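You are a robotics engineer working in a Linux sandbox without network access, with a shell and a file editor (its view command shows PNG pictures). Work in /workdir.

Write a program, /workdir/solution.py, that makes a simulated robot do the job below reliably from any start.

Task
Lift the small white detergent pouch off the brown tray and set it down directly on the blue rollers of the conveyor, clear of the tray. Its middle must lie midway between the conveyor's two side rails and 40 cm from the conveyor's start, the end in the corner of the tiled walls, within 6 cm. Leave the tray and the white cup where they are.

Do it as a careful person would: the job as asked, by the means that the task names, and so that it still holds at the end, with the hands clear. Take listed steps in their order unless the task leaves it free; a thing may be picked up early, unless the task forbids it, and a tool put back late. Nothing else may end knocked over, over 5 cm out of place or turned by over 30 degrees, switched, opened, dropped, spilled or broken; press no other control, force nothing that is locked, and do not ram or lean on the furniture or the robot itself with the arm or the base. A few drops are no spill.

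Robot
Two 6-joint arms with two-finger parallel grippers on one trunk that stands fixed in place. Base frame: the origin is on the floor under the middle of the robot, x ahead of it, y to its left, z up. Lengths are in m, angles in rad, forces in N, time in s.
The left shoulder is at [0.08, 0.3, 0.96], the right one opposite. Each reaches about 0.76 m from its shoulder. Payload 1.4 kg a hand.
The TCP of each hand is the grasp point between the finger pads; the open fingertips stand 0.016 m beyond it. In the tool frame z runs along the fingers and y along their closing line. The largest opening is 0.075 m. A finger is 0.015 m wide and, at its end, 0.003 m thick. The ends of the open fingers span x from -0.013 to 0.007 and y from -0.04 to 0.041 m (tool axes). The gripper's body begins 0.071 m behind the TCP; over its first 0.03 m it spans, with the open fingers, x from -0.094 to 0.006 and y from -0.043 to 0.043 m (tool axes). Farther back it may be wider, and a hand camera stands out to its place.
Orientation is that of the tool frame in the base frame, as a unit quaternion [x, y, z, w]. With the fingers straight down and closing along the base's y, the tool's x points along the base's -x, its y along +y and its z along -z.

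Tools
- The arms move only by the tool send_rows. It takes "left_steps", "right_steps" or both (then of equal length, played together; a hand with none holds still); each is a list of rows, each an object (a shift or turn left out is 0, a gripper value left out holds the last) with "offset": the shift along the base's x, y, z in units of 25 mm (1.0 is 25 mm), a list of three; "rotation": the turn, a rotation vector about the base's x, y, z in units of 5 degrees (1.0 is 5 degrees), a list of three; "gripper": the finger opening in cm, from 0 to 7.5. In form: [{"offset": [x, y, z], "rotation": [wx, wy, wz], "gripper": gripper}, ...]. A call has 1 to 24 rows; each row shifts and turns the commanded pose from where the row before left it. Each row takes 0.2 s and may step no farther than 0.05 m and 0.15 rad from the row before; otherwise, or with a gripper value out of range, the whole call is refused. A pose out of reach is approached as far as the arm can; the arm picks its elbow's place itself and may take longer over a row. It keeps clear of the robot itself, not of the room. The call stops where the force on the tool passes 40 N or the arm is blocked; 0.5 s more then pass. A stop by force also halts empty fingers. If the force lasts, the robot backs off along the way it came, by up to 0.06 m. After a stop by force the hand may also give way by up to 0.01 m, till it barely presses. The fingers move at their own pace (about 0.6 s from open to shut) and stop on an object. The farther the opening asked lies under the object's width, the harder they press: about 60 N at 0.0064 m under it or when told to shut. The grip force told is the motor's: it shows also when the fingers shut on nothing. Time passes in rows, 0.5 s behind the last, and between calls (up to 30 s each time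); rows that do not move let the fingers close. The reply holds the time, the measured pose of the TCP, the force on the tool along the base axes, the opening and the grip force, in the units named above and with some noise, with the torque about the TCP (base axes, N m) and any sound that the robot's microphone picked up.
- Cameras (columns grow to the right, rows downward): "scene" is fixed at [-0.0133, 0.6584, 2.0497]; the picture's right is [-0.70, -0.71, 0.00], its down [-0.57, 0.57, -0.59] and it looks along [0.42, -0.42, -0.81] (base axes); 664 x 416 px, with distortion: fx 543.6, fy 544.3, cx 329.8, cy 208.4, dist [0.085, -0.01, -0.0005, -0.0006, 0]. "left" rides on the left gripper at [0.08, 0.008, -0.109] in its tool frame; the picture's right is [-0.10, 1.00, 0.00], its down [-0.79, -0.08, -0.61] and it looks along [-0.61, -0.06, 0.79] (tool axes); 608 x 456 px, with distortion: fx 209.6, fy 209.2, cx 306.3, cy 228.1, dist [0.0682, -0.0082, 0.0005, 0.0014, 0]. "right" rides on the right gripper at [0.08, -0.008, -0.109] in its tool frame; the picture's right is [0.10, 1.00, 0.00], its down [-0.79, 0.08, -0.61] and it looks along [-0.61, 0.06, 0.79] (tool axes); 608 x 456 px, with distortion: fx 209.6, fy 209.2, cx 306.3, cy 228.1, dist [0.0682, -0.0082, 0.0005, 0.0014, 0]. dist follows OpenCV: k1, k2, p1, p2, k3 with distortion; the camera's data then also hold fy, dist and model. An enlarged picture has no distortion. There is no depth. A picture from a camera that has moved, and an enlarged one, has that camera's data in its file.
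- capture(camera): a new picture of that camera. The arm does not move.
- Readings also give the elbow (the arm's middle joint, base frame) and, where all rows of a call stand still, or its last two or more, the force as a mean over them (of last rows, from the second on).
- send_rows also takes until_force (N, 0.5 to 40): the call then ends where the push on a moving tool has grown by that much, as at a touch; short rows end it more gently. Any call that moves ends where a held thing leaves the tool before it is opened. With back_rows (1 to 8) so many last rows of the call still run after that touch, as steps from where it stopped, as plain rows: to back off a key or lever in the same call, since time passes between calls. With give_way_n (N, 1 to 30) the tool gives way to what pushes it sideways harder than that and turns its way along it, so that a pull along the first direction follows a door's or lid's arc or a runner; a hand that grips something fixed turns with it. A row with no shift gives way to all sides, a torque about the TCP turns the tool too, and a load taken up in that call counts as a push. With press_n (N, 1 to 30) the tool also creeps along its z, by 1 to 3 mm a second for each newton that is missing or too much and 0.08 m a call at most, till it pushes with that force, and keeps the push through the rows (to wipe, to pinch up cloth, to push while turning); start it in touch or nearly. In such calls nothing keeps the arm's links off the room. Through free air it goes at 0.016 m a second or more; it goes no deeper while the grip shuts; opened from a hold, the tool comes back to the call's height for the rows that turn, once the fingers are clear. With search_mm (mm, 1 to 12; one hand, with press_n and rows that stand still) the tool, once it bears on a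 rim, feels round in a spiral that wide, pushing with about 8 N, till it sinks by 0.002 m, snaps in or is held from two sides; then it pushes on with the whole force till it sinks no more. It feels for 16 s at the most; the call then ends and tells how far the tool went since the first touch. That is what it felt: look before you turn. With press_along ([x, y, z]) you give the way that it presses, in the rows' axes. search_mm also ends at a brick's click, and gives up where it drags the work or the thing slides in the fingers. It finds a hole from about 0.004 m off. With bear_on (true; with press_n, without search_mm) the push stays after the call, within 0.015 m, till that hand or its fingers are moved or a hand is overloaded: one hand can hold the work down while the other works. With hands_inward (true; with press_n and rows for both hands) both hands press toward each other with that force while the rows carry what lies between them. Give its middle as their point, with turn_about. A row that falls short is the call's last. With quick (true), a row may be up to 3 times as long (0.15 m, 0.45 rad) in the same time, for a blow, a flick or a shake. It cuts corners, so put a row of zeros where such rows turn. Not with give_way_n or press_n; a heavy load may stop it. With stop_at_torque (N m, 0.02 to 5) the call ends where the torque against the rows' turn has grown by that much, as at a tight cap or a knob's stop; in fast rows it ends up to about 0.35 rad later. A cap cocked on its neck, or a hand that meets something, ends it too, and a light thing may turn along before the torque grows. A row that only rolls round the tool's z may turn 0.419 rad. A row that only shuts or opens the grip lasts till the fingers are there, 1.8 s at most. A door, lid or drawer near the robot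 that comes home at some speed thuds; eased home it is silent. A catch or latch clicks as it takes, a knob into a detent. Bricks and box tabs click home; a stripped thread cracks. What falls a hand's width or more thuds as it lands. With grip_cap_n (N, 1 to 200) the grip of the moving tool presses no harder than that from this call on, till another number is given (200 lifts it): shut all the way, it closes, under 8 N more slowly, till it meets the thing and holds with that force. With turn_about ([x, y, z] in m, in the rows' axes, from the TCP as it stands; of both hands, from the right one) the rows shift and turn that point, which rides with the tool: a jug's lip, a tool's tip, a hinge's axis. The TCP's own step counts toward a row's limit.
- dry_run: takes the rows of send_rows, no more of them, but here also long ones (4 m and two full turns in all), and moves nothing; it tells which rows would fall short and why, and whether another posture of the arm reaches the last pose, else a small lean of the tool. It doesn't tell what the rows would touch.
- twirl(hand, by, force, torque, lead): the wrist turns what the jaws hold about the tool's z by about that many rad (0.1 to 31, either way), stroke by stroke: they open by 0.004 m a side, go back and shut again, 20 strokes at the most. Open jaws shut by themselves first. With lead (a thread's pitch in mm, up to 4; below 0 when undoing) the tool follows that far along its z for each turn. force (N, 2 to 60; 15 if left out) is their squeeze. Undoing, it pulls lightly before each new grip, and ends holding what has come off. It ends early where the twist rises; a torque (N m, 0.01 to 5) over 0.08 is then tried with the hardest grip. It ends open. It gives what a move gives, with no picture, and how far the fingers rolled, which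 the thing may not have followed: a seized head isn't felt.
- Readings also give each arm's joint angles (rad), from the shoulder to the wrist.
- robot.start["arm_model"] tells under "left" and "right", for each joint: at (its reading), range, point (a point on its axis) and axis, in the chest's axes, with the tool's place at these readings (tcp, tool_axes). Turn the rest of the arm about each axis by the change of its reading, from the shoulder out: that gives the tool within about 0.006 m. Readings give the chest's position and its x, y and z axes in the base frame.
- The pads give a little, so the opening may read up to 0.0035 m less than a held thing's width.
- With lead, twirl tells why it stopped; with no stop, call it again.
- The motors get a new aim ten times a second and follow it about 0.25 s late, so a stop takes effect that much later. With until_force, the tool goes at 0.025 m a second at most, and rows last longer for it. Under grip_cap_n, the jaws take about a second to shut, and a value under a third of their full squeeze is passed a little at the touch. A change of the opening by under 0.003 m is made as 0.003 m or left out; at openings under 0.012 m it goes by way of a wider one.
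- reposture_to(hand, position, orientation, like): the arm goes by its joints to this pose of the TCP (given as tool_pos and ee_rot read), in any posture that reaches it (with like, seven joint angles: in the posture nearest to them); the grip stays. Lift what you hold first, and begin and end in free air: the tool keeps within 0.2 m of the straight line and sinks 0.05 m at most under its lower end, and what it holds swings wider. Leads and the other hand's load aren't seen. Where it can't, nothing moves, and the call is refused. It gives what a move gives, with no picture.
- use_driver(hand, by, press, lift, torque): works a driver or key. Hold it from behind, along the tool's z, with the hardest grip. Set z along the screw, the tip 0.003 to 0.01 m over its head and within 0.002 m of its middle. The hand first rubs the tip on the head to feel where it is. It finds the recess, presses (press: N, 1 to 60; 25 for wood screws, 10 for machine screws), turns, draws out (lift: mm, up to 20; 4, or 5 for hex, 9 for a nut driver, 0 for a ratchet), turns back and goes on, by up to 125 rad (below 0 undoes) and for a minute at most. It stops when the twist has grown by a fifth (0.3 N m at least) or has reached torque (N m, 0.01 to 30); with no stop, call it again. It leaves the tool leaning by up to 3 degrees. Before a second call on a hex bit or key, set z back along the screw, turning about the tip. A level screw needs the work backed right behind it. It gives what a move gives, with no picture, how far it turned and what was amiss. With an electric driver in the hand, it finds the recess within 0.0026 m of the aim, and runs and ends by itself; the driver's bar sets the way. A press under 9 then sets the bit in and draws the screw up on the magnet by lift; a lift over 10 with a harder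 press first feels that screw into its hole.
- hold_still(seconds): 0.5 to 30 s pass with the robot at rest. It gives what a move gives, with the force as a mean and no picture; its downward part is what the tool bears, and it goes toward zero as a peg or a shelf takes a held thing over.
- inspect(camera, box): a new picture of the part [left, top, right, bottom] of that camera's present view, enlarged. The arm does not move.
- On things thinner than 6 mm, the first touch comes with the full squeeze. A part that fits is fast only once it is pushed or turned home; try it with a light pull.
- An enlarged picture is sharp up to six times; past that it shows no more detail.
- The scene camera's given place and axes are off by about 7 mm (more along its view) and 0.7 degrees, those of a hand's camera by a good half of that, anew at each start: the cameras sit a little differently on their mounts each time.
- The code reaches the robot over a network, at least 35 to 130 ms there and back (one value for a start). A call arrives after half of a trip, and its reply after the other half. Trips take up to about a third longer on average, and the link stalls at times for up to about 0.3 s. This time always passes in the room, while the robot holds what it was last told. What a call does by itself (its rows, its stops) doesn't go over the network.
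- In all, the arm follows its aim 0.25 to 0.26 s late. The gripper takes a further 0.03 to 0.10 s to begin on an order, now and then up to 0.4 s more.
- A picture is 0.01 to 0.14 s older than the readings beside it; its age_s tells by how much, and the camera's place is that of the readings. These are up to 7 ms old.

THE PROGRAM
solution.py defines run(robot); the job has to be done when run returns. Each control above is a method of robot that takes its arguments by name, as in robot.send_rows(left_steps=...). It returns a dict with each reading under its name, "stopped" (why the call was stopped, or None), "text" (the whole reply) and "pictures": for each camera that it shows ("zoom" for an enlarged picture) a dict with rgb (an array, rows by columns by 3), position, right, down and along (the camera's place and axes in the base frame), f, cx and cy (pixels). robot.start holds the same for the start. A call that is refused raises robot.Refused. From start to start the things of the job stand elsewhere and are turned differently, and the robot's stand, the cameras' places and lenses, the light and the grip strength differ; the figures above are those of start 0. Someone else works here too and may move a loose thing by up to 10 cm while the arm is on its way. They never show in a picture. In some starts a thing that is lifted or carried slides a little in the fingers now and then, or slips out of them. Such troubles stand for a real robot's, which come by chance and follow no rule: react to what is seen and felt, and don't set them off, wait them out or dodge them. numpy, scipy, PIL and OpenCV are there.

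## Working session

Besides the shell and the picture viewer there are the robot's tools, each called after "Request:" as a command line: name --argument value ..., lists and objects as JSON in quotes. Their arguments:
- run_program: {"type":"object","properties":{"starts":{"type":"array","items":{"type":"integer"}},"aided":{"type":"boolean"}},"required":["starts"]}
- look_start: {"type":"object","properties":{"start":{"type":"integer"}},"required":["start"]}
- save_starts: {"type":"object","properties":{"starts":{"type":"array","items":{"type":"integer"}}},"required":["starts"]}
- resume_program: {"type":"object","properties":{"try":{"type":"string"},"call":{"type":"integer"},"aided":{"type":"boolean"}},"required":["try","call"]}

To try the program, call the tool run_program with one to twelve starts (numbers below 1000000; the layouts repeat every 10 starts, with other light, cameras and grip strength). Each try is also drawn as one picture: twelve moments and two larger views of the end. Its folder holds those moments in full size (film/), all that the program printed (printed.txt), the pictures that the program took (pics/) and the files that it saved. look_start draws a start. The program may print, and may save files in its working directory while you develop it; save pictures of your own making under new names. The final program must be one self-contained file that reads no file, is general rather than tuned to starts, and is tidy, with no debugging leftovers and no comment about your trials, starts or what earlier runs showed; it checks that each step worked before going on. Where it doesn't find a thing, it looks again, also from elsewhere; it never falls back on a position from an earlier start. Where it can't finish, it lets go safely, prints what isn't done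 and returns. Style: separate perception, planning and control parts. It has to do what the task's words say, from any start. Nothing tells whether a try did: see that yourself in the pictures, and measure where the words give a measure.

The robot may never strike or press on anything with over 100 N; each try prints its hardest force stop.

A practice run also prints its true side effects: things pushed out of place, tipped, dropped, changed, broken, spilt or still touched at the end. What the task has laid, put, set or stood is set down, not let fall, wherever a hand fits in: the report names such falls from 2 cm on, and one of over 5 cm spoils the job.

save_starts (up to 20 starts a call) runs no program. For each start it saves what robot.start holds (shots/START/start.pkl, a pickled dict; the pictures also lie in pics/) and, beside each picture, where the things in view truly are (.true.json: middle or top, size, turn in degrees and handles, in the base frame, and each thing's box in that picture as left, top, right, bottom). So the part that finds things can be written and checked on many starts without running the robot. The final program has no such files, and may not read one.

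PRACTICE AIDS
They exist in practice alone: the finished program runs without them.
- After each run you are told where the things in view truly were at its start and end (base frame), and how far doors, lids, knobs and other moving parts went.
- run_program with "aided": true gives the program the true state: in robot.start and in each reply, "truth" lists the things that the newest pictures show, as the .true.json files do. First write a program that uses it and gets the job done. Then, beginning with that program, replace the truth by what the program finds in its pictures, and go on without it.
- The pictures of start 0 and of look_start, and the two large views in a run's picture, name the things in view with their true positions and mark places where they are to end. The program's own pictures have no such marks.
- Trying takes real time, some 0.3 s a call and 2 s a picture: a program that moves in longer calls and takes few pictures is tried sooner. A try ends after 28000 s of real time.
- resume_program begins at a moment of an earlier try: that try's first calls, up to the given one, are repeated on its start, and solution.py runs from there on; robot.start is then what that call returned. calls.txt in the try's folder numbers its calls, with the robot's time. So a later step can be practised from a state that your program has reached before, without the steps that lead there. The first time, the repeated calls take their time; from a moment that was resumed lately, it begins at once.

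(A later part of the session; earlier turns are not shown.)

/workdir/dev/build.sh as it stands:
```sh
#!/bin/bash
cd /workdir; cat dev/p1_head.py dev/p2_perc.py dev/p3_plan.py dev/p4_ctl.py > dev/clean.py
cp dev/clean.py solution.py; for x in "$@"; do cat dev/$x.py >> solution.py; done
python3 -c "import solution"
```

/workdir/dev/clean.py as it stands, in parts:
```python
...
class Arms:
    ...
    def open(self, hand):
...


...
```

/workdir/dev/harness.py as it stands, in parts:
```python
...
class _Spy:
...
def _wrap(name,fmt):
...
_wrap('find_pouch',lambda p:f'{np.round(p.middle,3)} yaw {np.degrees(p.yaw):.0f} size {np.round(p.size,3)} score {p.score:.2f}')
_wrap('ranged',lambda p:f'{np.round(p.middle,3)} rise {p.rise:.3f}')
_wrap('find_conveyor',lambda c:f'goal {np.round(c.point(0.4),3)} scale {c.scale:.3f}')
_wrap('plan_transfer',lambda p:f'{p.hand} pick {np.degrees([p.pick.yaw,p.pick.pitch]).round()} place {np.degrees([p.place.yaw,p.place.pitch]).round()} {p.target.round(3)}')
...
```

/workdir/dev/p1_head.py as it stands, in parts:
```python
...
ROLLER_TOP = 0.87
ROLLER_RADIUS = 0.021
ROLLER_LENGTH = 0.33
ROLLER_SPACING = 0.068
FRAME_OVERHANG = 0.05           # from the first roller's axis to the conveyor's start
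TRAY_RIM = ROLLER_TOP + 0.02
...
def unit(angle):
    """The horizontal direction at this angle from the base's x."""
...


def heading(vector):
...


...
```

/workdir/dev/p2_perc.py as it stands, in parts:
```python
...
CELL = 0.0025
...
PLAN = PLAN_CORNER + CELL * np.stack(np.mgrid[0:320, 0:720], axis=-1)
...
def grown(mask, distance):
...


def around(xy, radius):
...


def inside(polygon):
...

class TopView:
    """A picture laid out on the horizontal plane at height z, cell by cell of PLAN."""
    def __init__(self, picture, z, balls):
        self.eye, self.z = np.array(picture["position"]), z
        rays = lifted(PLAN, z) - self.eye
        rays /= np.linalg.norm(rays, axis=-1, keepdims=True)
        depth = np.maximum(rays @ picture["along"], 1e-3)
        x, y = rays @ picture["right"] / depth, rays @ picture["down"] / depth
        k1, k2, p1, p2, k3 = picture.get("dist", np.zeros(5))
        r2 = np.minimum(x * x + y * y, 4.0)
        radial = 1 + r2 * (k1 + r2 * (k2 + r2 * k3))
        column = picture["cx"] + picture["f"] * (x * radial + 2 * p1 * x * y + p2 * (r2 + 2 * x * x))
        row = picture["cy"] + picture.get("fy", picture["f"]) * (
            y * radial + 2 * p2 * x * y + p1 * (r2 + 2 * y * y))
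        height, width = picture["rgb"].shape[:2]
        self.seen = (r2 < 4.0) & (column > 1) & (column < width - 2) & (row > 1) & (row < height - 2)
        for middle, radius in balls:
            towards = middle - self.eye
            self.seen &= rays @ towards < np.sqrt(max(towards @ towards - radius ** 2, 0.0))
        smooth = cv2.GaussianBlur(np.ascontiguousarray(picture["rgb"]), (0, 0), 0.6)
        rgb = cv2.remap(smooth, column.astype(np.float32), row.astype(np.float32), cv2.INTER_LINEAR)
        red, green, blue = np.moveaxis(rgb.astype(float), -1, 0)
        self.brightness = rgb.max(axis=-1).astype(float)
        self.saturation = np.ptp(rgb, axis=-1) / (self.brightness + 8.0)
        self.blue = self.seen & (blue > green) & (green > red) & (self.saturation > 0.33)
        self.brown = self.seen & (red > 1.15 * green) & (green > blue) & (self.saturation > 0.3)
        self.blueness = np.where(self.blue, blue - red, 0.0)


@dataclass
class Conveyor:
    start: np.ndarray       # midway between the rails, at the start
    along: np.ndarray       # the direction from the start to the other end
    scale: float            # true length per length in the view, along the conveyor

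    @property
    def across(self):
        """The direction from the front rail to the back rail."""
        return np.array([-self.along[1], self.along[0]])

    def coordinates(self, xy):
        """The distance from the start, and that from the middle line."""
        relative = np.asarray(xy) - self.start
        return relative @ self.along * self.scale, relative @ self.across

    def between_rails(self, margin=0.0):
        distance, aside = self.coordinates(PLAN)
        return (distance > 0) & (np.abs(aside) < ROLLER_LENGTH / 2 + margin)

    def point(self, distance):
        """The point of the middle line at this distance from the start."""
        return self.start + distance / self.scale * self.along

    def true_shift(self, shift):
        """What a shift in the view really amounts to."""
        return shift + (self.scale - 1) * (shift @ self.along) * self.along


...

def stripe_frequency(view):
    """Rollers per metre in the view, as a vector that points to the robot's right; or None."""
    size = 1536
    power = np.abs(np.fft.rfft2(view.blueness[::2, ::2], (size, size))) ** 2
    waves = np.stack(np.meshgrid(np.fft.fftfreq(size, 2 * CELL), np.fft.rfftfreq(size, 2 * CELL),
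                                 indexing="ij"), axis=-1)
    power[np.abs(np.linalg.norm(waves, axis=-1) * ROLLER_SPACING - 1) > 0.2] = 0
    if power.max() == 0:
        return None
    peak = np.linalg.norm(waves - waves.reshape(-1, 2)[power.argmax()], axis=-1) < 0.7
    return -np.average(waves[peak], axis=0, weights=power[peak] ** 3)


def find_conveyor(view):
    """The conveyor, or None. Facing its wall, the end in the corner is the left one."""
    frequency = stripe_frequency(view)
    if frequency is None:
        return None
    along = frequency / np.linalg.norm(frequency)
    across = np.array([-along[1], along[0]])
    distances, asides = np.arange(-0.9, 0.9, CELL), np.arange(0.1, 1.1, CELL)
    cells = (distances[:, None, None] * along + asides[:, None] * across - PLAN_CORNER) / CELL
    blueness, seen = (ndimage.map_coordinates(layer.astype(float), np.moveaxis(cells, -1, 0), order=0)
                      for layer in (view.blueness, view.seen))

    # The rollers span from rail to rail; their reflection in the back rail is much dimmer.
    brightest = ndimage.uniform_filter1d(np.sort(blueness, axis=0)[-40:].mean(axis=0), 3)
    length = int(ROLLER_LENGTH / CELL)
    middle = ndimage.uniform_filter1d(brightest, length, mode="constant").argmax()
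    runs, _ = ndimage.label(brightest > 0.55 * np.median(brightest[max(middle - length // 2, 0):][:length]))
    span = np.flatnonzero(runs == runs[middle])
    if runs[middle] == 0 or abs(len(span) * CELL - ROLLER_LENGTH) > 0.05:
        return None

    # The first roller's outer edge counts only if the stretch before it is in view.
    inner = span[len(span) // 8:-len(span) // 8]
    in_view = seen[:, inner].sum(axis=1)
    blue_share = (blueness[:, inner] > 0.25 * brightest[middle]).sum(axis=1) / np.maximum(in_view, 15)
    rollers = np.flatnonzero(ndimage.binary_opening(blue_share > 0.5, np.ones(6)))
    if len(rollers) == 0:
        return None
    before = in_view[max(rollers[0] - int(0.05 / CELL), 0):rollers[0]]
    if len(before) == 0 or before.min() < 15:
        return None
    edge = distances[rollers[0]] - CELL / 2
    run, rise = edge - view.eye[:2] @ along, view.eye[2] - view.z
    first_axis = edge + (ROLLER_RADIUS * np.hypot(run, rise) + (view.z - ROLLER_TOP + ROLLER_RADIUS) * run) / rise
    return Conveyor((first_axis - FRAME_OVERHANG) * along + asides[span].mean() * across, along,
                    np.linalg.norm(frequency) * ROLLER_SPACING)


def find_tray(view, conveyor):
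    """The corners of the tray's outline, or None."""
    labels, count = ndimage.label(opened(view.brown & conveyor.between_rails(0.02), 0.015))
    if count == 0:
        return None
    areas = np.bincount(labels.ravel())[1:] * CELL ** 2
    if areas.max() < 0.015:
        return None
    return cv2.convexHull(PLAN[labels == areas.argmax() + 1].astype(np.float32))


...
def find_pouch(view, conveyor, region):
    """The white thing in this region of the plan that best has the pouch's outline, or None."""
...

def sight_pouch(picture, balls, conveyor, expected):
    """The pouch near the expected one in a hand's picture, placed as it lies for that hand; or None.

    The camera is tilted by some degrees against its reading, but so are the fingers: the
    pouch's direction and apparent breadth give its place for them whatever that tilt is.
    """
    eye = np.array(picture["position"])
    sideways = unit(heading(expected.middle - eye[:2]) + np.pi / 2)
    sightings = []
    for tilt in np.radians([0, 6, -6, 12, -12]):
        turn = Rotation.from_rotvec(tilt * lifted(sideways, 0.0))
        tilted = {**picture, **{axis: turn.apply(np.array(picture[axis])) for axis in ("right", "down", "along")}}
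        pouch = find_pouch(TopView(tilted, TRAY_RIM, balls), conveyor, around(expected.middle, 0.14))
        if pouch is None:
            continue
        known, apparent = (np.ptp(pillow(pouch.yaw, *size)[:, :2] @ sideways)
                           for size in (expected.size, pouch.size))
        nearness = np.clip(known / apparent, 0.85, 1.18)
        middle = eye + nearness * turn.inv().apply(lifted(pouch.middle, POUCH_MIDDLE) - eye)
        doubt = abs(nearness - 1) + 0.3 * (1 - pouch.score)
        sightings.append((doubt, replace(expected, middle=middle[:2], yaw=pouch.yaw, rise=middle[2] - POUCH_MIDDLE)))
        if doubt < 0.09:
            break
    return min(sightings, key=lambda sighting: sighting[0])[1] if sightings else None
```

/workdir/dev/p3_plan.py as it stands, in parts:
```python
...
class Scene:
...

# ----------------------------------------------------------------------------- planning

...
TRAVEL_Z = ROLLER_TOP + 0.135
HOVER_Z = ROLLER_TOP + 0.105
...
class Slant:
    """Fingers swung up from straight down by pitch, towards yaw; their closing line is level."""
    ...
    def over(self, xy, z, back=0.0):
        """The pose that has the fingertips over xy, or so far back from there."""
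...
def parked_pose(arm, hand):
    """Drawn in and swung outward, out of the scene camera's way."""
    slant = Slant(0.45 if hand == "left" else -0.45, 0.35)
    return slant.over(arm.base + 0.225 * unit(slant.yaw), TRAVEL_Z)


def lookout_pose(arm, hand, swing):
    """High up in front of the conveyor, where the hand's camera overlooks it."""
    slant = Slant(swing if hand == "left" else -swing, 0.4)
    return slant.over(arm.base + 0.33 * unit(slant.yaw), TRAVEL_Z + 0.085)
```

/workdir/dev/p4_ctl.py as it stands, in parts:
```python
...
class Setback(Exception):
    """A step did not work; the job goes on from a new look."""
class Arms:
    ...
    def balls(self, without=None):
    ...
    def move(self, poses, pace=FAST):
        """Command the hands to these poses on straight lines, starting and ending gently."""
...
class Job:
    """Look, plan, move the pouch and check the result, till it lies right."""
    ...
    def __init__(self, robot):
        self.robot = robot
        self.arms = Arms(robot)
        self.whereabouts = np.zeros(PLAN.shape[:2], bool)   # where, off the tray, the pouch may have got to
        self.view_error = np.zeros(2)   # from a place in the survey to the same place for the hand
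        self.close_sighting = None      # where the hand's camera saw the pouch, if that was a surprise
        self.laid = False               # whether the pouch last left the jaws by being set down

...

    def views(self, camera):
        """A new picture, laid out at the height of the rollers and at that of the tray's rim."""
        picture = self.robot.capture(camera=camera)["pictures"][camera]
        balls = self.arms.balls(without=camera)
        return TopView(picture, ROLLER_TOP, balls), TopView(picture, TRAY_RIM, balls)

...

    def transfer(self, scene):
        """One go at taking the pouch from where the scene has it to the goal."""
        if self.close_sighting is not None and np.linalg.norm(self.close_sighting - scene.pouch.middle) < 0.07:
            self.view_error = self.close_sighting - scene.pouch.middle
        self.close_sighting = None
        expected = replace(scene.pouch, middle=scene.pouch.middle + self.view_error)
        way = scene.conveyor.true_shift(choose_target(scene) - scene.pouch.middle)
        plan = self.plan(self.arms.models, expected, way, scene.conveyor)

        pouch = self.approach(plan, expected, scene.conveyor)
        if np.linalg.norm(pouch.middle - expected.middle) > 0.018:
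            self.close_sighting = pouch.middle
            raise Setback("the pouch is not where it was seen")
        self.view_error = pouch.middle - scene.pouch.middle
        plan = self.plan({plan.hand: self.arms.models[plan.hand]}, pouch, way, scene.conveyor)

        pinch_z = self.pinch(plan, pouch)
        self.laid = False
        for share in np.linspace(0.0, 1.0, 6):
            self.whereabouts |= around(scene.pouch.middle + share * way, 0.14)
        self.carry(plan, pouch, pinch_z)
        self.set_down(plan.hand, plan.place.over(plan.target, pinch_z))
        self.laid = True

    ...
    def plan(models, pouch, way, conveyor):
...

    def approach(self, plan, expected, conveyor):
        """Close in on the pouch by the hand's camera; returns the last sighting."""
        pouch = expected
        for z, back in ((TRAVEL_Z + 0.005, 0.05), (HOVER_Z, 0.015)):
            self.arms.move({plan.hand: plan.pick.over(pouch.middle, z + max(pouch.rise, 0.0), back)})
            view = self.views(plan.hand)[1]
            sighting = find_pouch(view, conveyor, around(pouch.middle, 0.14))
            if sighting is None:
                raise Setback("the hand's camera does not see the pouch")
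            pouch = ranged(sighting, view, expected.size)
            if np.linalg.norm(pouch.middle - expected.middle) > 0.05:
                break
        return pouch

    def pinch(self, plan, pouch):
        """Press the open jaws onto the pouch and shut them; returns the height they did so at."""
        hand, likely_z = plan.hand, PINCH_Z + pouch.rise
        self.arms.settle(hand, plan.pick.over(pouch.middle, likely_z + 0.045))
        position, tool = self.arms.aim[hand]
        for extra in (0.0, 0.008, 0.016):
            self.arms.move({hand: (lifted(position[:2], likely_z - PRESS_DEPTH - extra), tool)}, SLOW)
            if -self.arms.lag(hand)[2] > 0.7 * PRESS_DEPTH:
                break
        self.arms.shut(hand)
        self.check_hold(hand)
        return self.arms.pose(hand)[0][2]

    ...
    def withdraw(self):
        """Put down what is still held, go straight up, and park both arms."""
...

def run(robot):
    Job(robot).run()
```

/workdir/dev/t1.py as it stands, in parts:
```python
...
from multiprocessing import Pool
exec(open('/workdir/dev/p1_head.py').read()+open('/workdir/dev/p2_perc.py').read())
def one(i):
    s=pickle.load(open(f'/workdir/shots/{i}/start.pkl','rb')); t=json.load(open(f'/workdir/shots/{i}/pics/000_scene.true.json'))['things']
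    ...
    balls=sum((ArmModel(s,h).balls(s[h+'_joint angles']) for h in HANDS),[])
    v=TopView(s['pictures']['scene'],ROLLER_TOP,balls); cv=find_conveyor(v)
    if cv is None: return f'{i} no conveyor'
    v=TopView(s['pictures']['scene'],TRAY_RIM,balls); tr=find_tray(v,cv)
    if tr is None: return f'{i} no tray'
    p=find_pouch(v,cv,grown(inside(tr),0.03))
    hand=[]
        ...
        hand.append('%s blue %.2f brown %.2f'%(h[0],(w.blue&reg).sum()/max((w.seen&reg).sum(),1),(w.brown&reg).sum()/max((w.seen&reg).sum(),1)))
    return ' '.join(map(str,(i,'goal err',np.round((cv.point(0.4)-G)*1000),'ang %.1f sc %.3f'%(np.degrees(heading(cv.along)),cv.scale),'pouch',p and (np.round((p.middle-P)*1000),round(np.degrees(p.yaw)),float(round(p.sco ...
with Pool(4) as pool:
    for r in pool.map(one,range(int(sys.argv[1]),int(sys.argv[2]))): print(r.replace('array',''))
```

View /tmp/m.png

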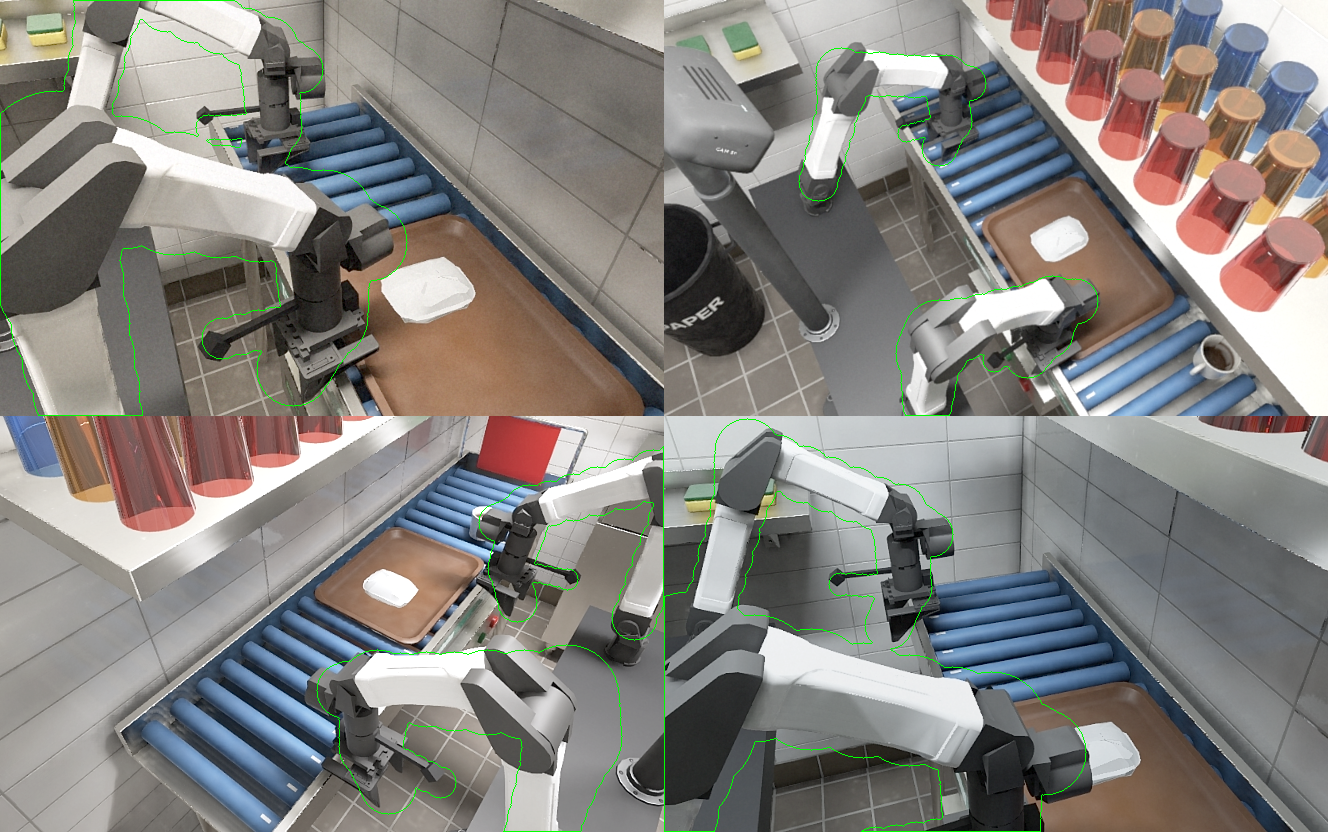

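```bash
cd /workdir; python3 - <<'E'
p='dev/p2_perc.py'; s=open(p).read()
s=s.replace('''        self.blue = self.seen & (blue > green) & (green > red) & (self.saturation > 0.33)
        self.brown = self.seen & (red > 1.15 * green) & (green > blue) & (self.saturation > 0.3)
        self.blueness = np.where(self.blue, blue - red, 0.0)
''','''        self.blue = self.seen & (blue > green) & (green > red) & (self.saturation > 0.33)
        self.brown = self.seen & (red > 1.15 * green) & (green > blue) & (self.saturation > 0.3)
        self.blueness = np.where(self.blue, blue - red, 0.0)

    def hide(self, mask):
        for layer in (self.seen, self.blue, self.brown, self.blueness):
            layer[mask] = 0
''')
s=s.replace('''    scale: float            # true length per length in the view, along the conveyor

''','''    scale: float            # true length per length in the view, along the conveyor
    shelf: float = np.inf   # how far behind the middle line the shelf begins to block the view

''')
s=s.replace('''    def point(self, distance):''','''    def behind_shelf(self):
        return self.coordinates(PLAN)[1] > self.shelf - 0.015

    def point(self, distance):''')
a=s.index("    # The rollers span from rail"); b=s.index("def find_tray")
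s=s[:a]+'''    # The rollers span from rail to rail; their reflection in the back rail is much dimmer.
    brightest = ndimage.uniform_filter1d(np.sort(blueness, axis=0)[-40:].mean(axis=0), 3)
    half = int(ROLLER_LENGTH / 2 / CELL)
    centre = ndimage.uniform_filter1d(brightest, half, mode="constant").argmax()
    level = np.median(brightest[max(centre - half // 2, 0):][:half])
    runs, _ = ndimage.label(brightest > 0.52 * level)
    span = np.flatnonzero(runs == runs[centre])
    if runs[centre] == 0 or not half < len(span) < 2.3 * half:
        return None

    # The first roller's outer edge and the rollers' front ends count only if they are in view.
    inner = span[len(span) // 8:-len(span) // 8]
    in_view = seen[:, inner].sum(axis=1)
    in_blue = (blueness[:, inner] > 0.25 * level).sum(axis=1)
    rollers = np.flatnonzero(ndimage.binary_opening(in_blue > np.maximum(0.3 * in_view, 8), np.ones(6)))
    if len(rollers) == 0 or seen[rollers, max(span[0] - 4, 0)].sum() < 20:
        return None
    before = in_view[max(rollers[0] - int(0.05 / CELL), 0):rollers[0]]
    if len(before) == 0 or before.min() < 15:
        return None

    edge = distances[rollers[0]] - CELL / 2
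    run, rise = edge - view.eye[:2] @ along, view.eye[2] - view.z
    first_axis = edge + ROLLER_RADIUS * (np.hypot(run, rise) + run) / rise
    front, back = asides[span[[0, -1]]]
    whole = back - front > ROLLER_LENGTH - 0.035
    middle = (front + back) / 2 if whole else front + ROLLER_LENGTH / 2
    return Conveyor((first_axis - FRAME_OVERHANG) * along + middle * across, along,
                    np.linalg.norm(frequency) * ROLLER_SPACING, np.inf if whole else back - middle)


'''+s[b:]
s=s.replace('''    """The conveyor, or None. Facing its wall, the end in the corner is the left one."""''','''    """The conveyor in a view at the rollers' top, or None. The end in the corner is the left one."""''')
open(p,'w').write(s)
p='dev/p3_plan.py'; s=open(p).read()
s=s.replace('''    slant = Slant(0.45 if hand == "left" else -0.45, 0.35)
    return slant.over(arm.base + 0.225 * unit(slant.yaw), TRAVEL_Z)''','''    slant = Slant(0.5 if hand == "left" else -0.5, 0.65)
    return slant.over(arm.base + 0.21 * unit(slant.yaw), TRAVEL_Z)''').replace('Drawn in and swung','Folded up and swung')
open(p,'w').write(s)
s=open('dev/t1.py').read()
s=s.replace("tr=find_tray(v,cv)\n","v.hide(cv.behind_shelf()); tr=find_tray(v,cv)\n").replace("'ang %.1f sc %.3f'%(np.degrees(heading(cv.along)),cv.scale)","'sh %.2f'%cv.shelf")
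s=s.replace("for r in pool.map(one,range(int(sys.argv[1]),int(sys.argv[2]))): print(r.replace('array',''))","""for r in pool.map(one,eval(sys.argv[1])):
        r=r.replace('array','')
        import re
        m=re.search(r'goal err \\[ *(\\S+) +(\\S+) *\\]',r)
        if len(sys.argv)>2 or not m or max(abs(float(m[1])),abs(float(m[2])))>25 or 'sh inf' not in r: print(r)""")
open('dev/t1.py','w').write(s)
E
dev/build.sh; python3 dev/t1.py "list(range(20))+list(range(100,160))"; sed -i 's/for yaw,r,pitch,z in .*/for yaw,r,pitch,z in [(0.5,.21,.65,1.005)]:/' dev/t8.py; python3 dev/t8.py
```

```text
9 no conveyor
16 goal err [-8. 39.] sh inf pouch (([ 1., 30.]), 3, 0.75, ([130.,  97.]), 'rel', ([-9.,  3.])) tray 0.136
100 goal err [ 35. -24.] sh inf pouch (([ 22., -28.]), -1, 1.0, ([132.,  95.]), 'rel', ([14., -2.])) tray 0.125
103 goal err [ -4. -67.] sh inf pouch (([-8., -0.]), -1, 0.46, ([133.,  91.]), 'rel', ([  4., -65.])) tray 0.058
105 no conveyor
115 no conveyor
124 goal err [21. 34.] sh inf pouch (([22.,  5.]), 8, 0.51, ([132.,  59.]), 'rel', ([-1., 26.])) tray 0.141
134 goal err [53. -3.] sh 0.13 pouch (([9., 2.]), 0, 1.0, ([125.,  91.]), 'rel', ([44., -5.])) tray 0.122
135 no conveyor
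137 goal err [ 1. 29.] sh inf pouch None tray 0.136
139 goal err [32. 26.] sh inf pouch None tray 0.150
143 goal err [152.  -3.] sh 0.02 pouch (([-6., -0.]), -2, 0.7, ([132.,  90.]), 'rel', ([158.,  -3.])) tray 0.128
145 no conveyor
146 goal err [34. 24.] sh inf pouch (([12., 20.]), 0, 1.0, ([129.,  95.]), 'rel', ([22.,  9.])) tray 0.131
149 no conveyor
158 goal err [-15. -26.] sh inf pouch (([-16., -20.]), 6, 0.46, ([133.,  91.]), 'rel', ([1., 2.])) tray 0.121
right [[-2.58, 3.02], [-1.54, 2.06], [0.03, 3.05], [-1.54, 1.54], [0.03, 3.11], [-2.06, 2.06]]
(0.5, 0.21, 0.65, 1.005) err 0.0000 True [-0.5  -0.73  2.28  0.95  1.57  0.  ] mean 0.003 [(139, 0.07), (124, 0.06), (19, 0.02), (15, 0.01)]
left [[-2.58, 3.02], [-1.54, 2.06], [0.03, 3.05], [-1.54, 1.54], [0.03, 3.11], [-2.06, 2.06]]
(0.5, 0.21, 0.65, 1.005) err 0.0000 True [-0.5  -0.73  2.27  0.95  1.57  0.  ] mean 0.000 [(12, 0.03), (121, 0.01), (2, 0.0), (0, 0.0)]
```

```bash
cd /workdir; python3 - <<'E'
p='dev/p2_perc.py'; s=open(p).read()
s=s.replace('''    if len(rollers) == 0 or seen[rollers, max(span[0] - 4, 0)].sum() < 20:
        return None
    before = in_view[max(rollers[0] - int(0.05 / CELL), 0):rollers[0]]
    if len(before) == 0 or before.min() < 15:
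        return None
''','''    if len(rollers) == 0 or rollers[0] < 20:
        return None
    before = np.arange(rollers[0] - 20, rollers[0] - 4)
    if in_view[before].min() < len(inner) / 2 or seen[rollers[:80], max(span[0] - 6, 0)].mean() < 0.4:
        return None
''')
open(p,'w').write(s)
p='dev/p3_plan.py'; s=open(p).read()
s=s.replace("arm.base + 0.33 * unit(slant.yaw), TRAVEL_Z + 0.085","arm.base + 0.3 * unit(slant.yaw), TRAVEL_Z + 0.06")
open(p,'w').write(s)
p='dev/p4_ctl.py'; s=open(p).read()
a=s.index("    def views(self"); b=s.index("    def transfer(self")
s=s[:a]+'''    def look(self, camera):
        """A new picture, and the balls that cover the arms in it."""
        return self.robot.capture(camera=camera)["pictures"][camera], self.arms.balls(without=camera)

    def survey(self):
        """Find conveyor, tray and pouch: by the scene camera, or else by those of the hands."""
        conveyor = None
        for swing in (None, -0.35, 0.0, 0.35):
            if swing is not None:
                self.arms.move({hand: lookout_pose(arm, hand, swing)
                                for hand, arm in self.arms.models.items()})
            for camera in ("scene",) if swing is None else ("left", "right", "scene"):
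                conveyor, scene = read_scene(*self.look(camera), conveyor, self.whereabouts)
                if scene is not None:
                    self.whereabouts |= around(scene.pouch.middle, 0.14)
                    return scene
        raise Setback(f"the {'pouch' if conveyor else 'conveyor'} is not to be seen")

'''+s[b:]
a=s.index("    def approach(self"); b=s.index("    def pinch(self")
s=s[:a]+'''    def approach(self, plan, expected, conveyor):
        """Close in on the pouch by the hand's camera; returns the last sighting."""
        pouch, sighted = expected, False
        for z, back in ((TRAVEL_Z + 0.005, 0.05), (HOVER_Z, 0.015)):
            self.arms.move({plan.hand: plan.pick.over(pouch.middle, z + max(pouch.rise, 0.0), back)})
            sighting = sight_pouch(*self.look(plan.hand), conveyor, pouch)
            if sighting is not None:
                pouch, sighted = sighting, True
            if np.linalg.norm(pouch.middle - expected.middle) > 0.05:
                break
        self.blind_tries = 0 if sighted else self.blind_tries + 1
        if self.blind_tries == 1:   # if the next survey finds it again, that has to do
            raise Setback("the hand's camera does not see the pouch")
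        return pouch

'''+s[b:]
s=s.replace('''        self.laid = False               #''','''        self.blind_tries = 0            # approaches in a row on which the hand's camera saw no pouch
        self.laid = False               #''')
open(p,'w').write(s)

# move Scene into perception and add read_scene
p='dev/p3_plan.py'; s=open(p).read()
i=s.index('# ----------------------------------------------------------------------------- planning')
scene=s[:i]; open(p,'w').write(s[i:])
p='dev/p2_perc.py'; s=open(p).read()
s=s.replace('def stripe_frequency(',scene+'def stripe_frequency(')
s=s.replace('def sight_pouch(','''def read_scene(picture, balls, conveyor, whereabouts):
    """The conveyor (the given one, if the picture does not show it) and the scene, or None.

    The pouch is looked for on the tray and in its likely whereabouts, so that the white cup
    is not taken for it.
    """
    view = TopView(picture, TRAY_RIM, balls)
    found = find_conveyor(TopView(picture, ROLLER_TOP, balls))
    if found is not None:
        conveyor = found
        view.hide(conveyor.behind_shelf())
    if conveyor is None:
        return None, None
    tray = find_tray(view, conveyor)
    pouch = find_pouch(view, conveyor, whereabouts if tray is None else whereabouts | grown(inside(tray), 0.03))
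    return conveyor, None if pouch is None else Scene(conveyor, pouch, tray)


def sight_pouch(''')
open(p,'w').write(s)
s=open('dev/harness.py').read()
s=s.replace("_wrap('ranged',lambda p:f'{np.round(p.middle,3)} rise {p.rise:.3f}')","_wrap('sight_pouch',lambda p:f'{np.round(p.middle,3)} rise {p.rise:.3f}')")
s=s.replace("scale {c.scale:.3f}'","scale {c.scale:.3f} shelf {c.shelf:.2f}'")
open('dev/harness.py','w').write(s)
open('dev/lookonly.py','w').write('''
def run(robot):
    j=Job(_Spy(robot)); j.withdraw(); j.look('scene')
    for swing in (-0.35,0.0):
        j.arms.move({hand: lookout_pose(arm, hand, swing) for hand, arm in j.arms.models.items()})
        j.look('left'); j.look('right')
    j.withdraw()
''')
E
dev/build.sh harness lookonly; python3 dev/t1.py "list(range(20))+list(range(100,160))" | cut -c1-60
```

```text
1 no conveyor
5 no conveyor
6 no conveyor
7 no conveyor
8 no conveyor
9 no conveyor
11 no conveyor
13 no conveyor
14 no conveyor
15 no conveyor
16 no conveyor
18 no conveyor
100 goal err [ 35. -24.] sh inf pouch (([ 22., -28.]), -1, 1
101 no conveyor
103 no conveyor
104 no conveyor
105 no conveyor
106 no conveyor
107 no conveyor
108 no conveyor
109 no conveyor
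111 no conveyor
113 no conveyor
114 no conveyor
115 no conveyor
116 no conveyor
117 no conveyor
118 no conveyor
119 no conveyor
123 no conveyor
124 no conveyor
127 no conveyor
128 no conveyor
129 no conveyor
131 no conveyor
133 no conveyor
134 goal err [53. -3.] sh 0.13 pouch (([9., 2.]), 0, 1.0, ([
135 no conveyor
136 no conveyor
137 no conveyor
138 no conveyor
139 no conveyor
140 no conveyor
141 no conveyor
143 goal err [152.  -3.] sh 0.02 pouch (([-6., -0.]), -2, 0.
145 no conveyor
146 goal err [34. 24.] sh inf pouch (([12., 20.]), 0, 1.0, (
147 no conveyor
148 no conveyor
149 no conveyor
151 no conveyor
153 no conveyor
154 no conveyor
155 no conveyor
156 no conveyor
157 no conveyor
158 no conveyor
159 no conveyor
```

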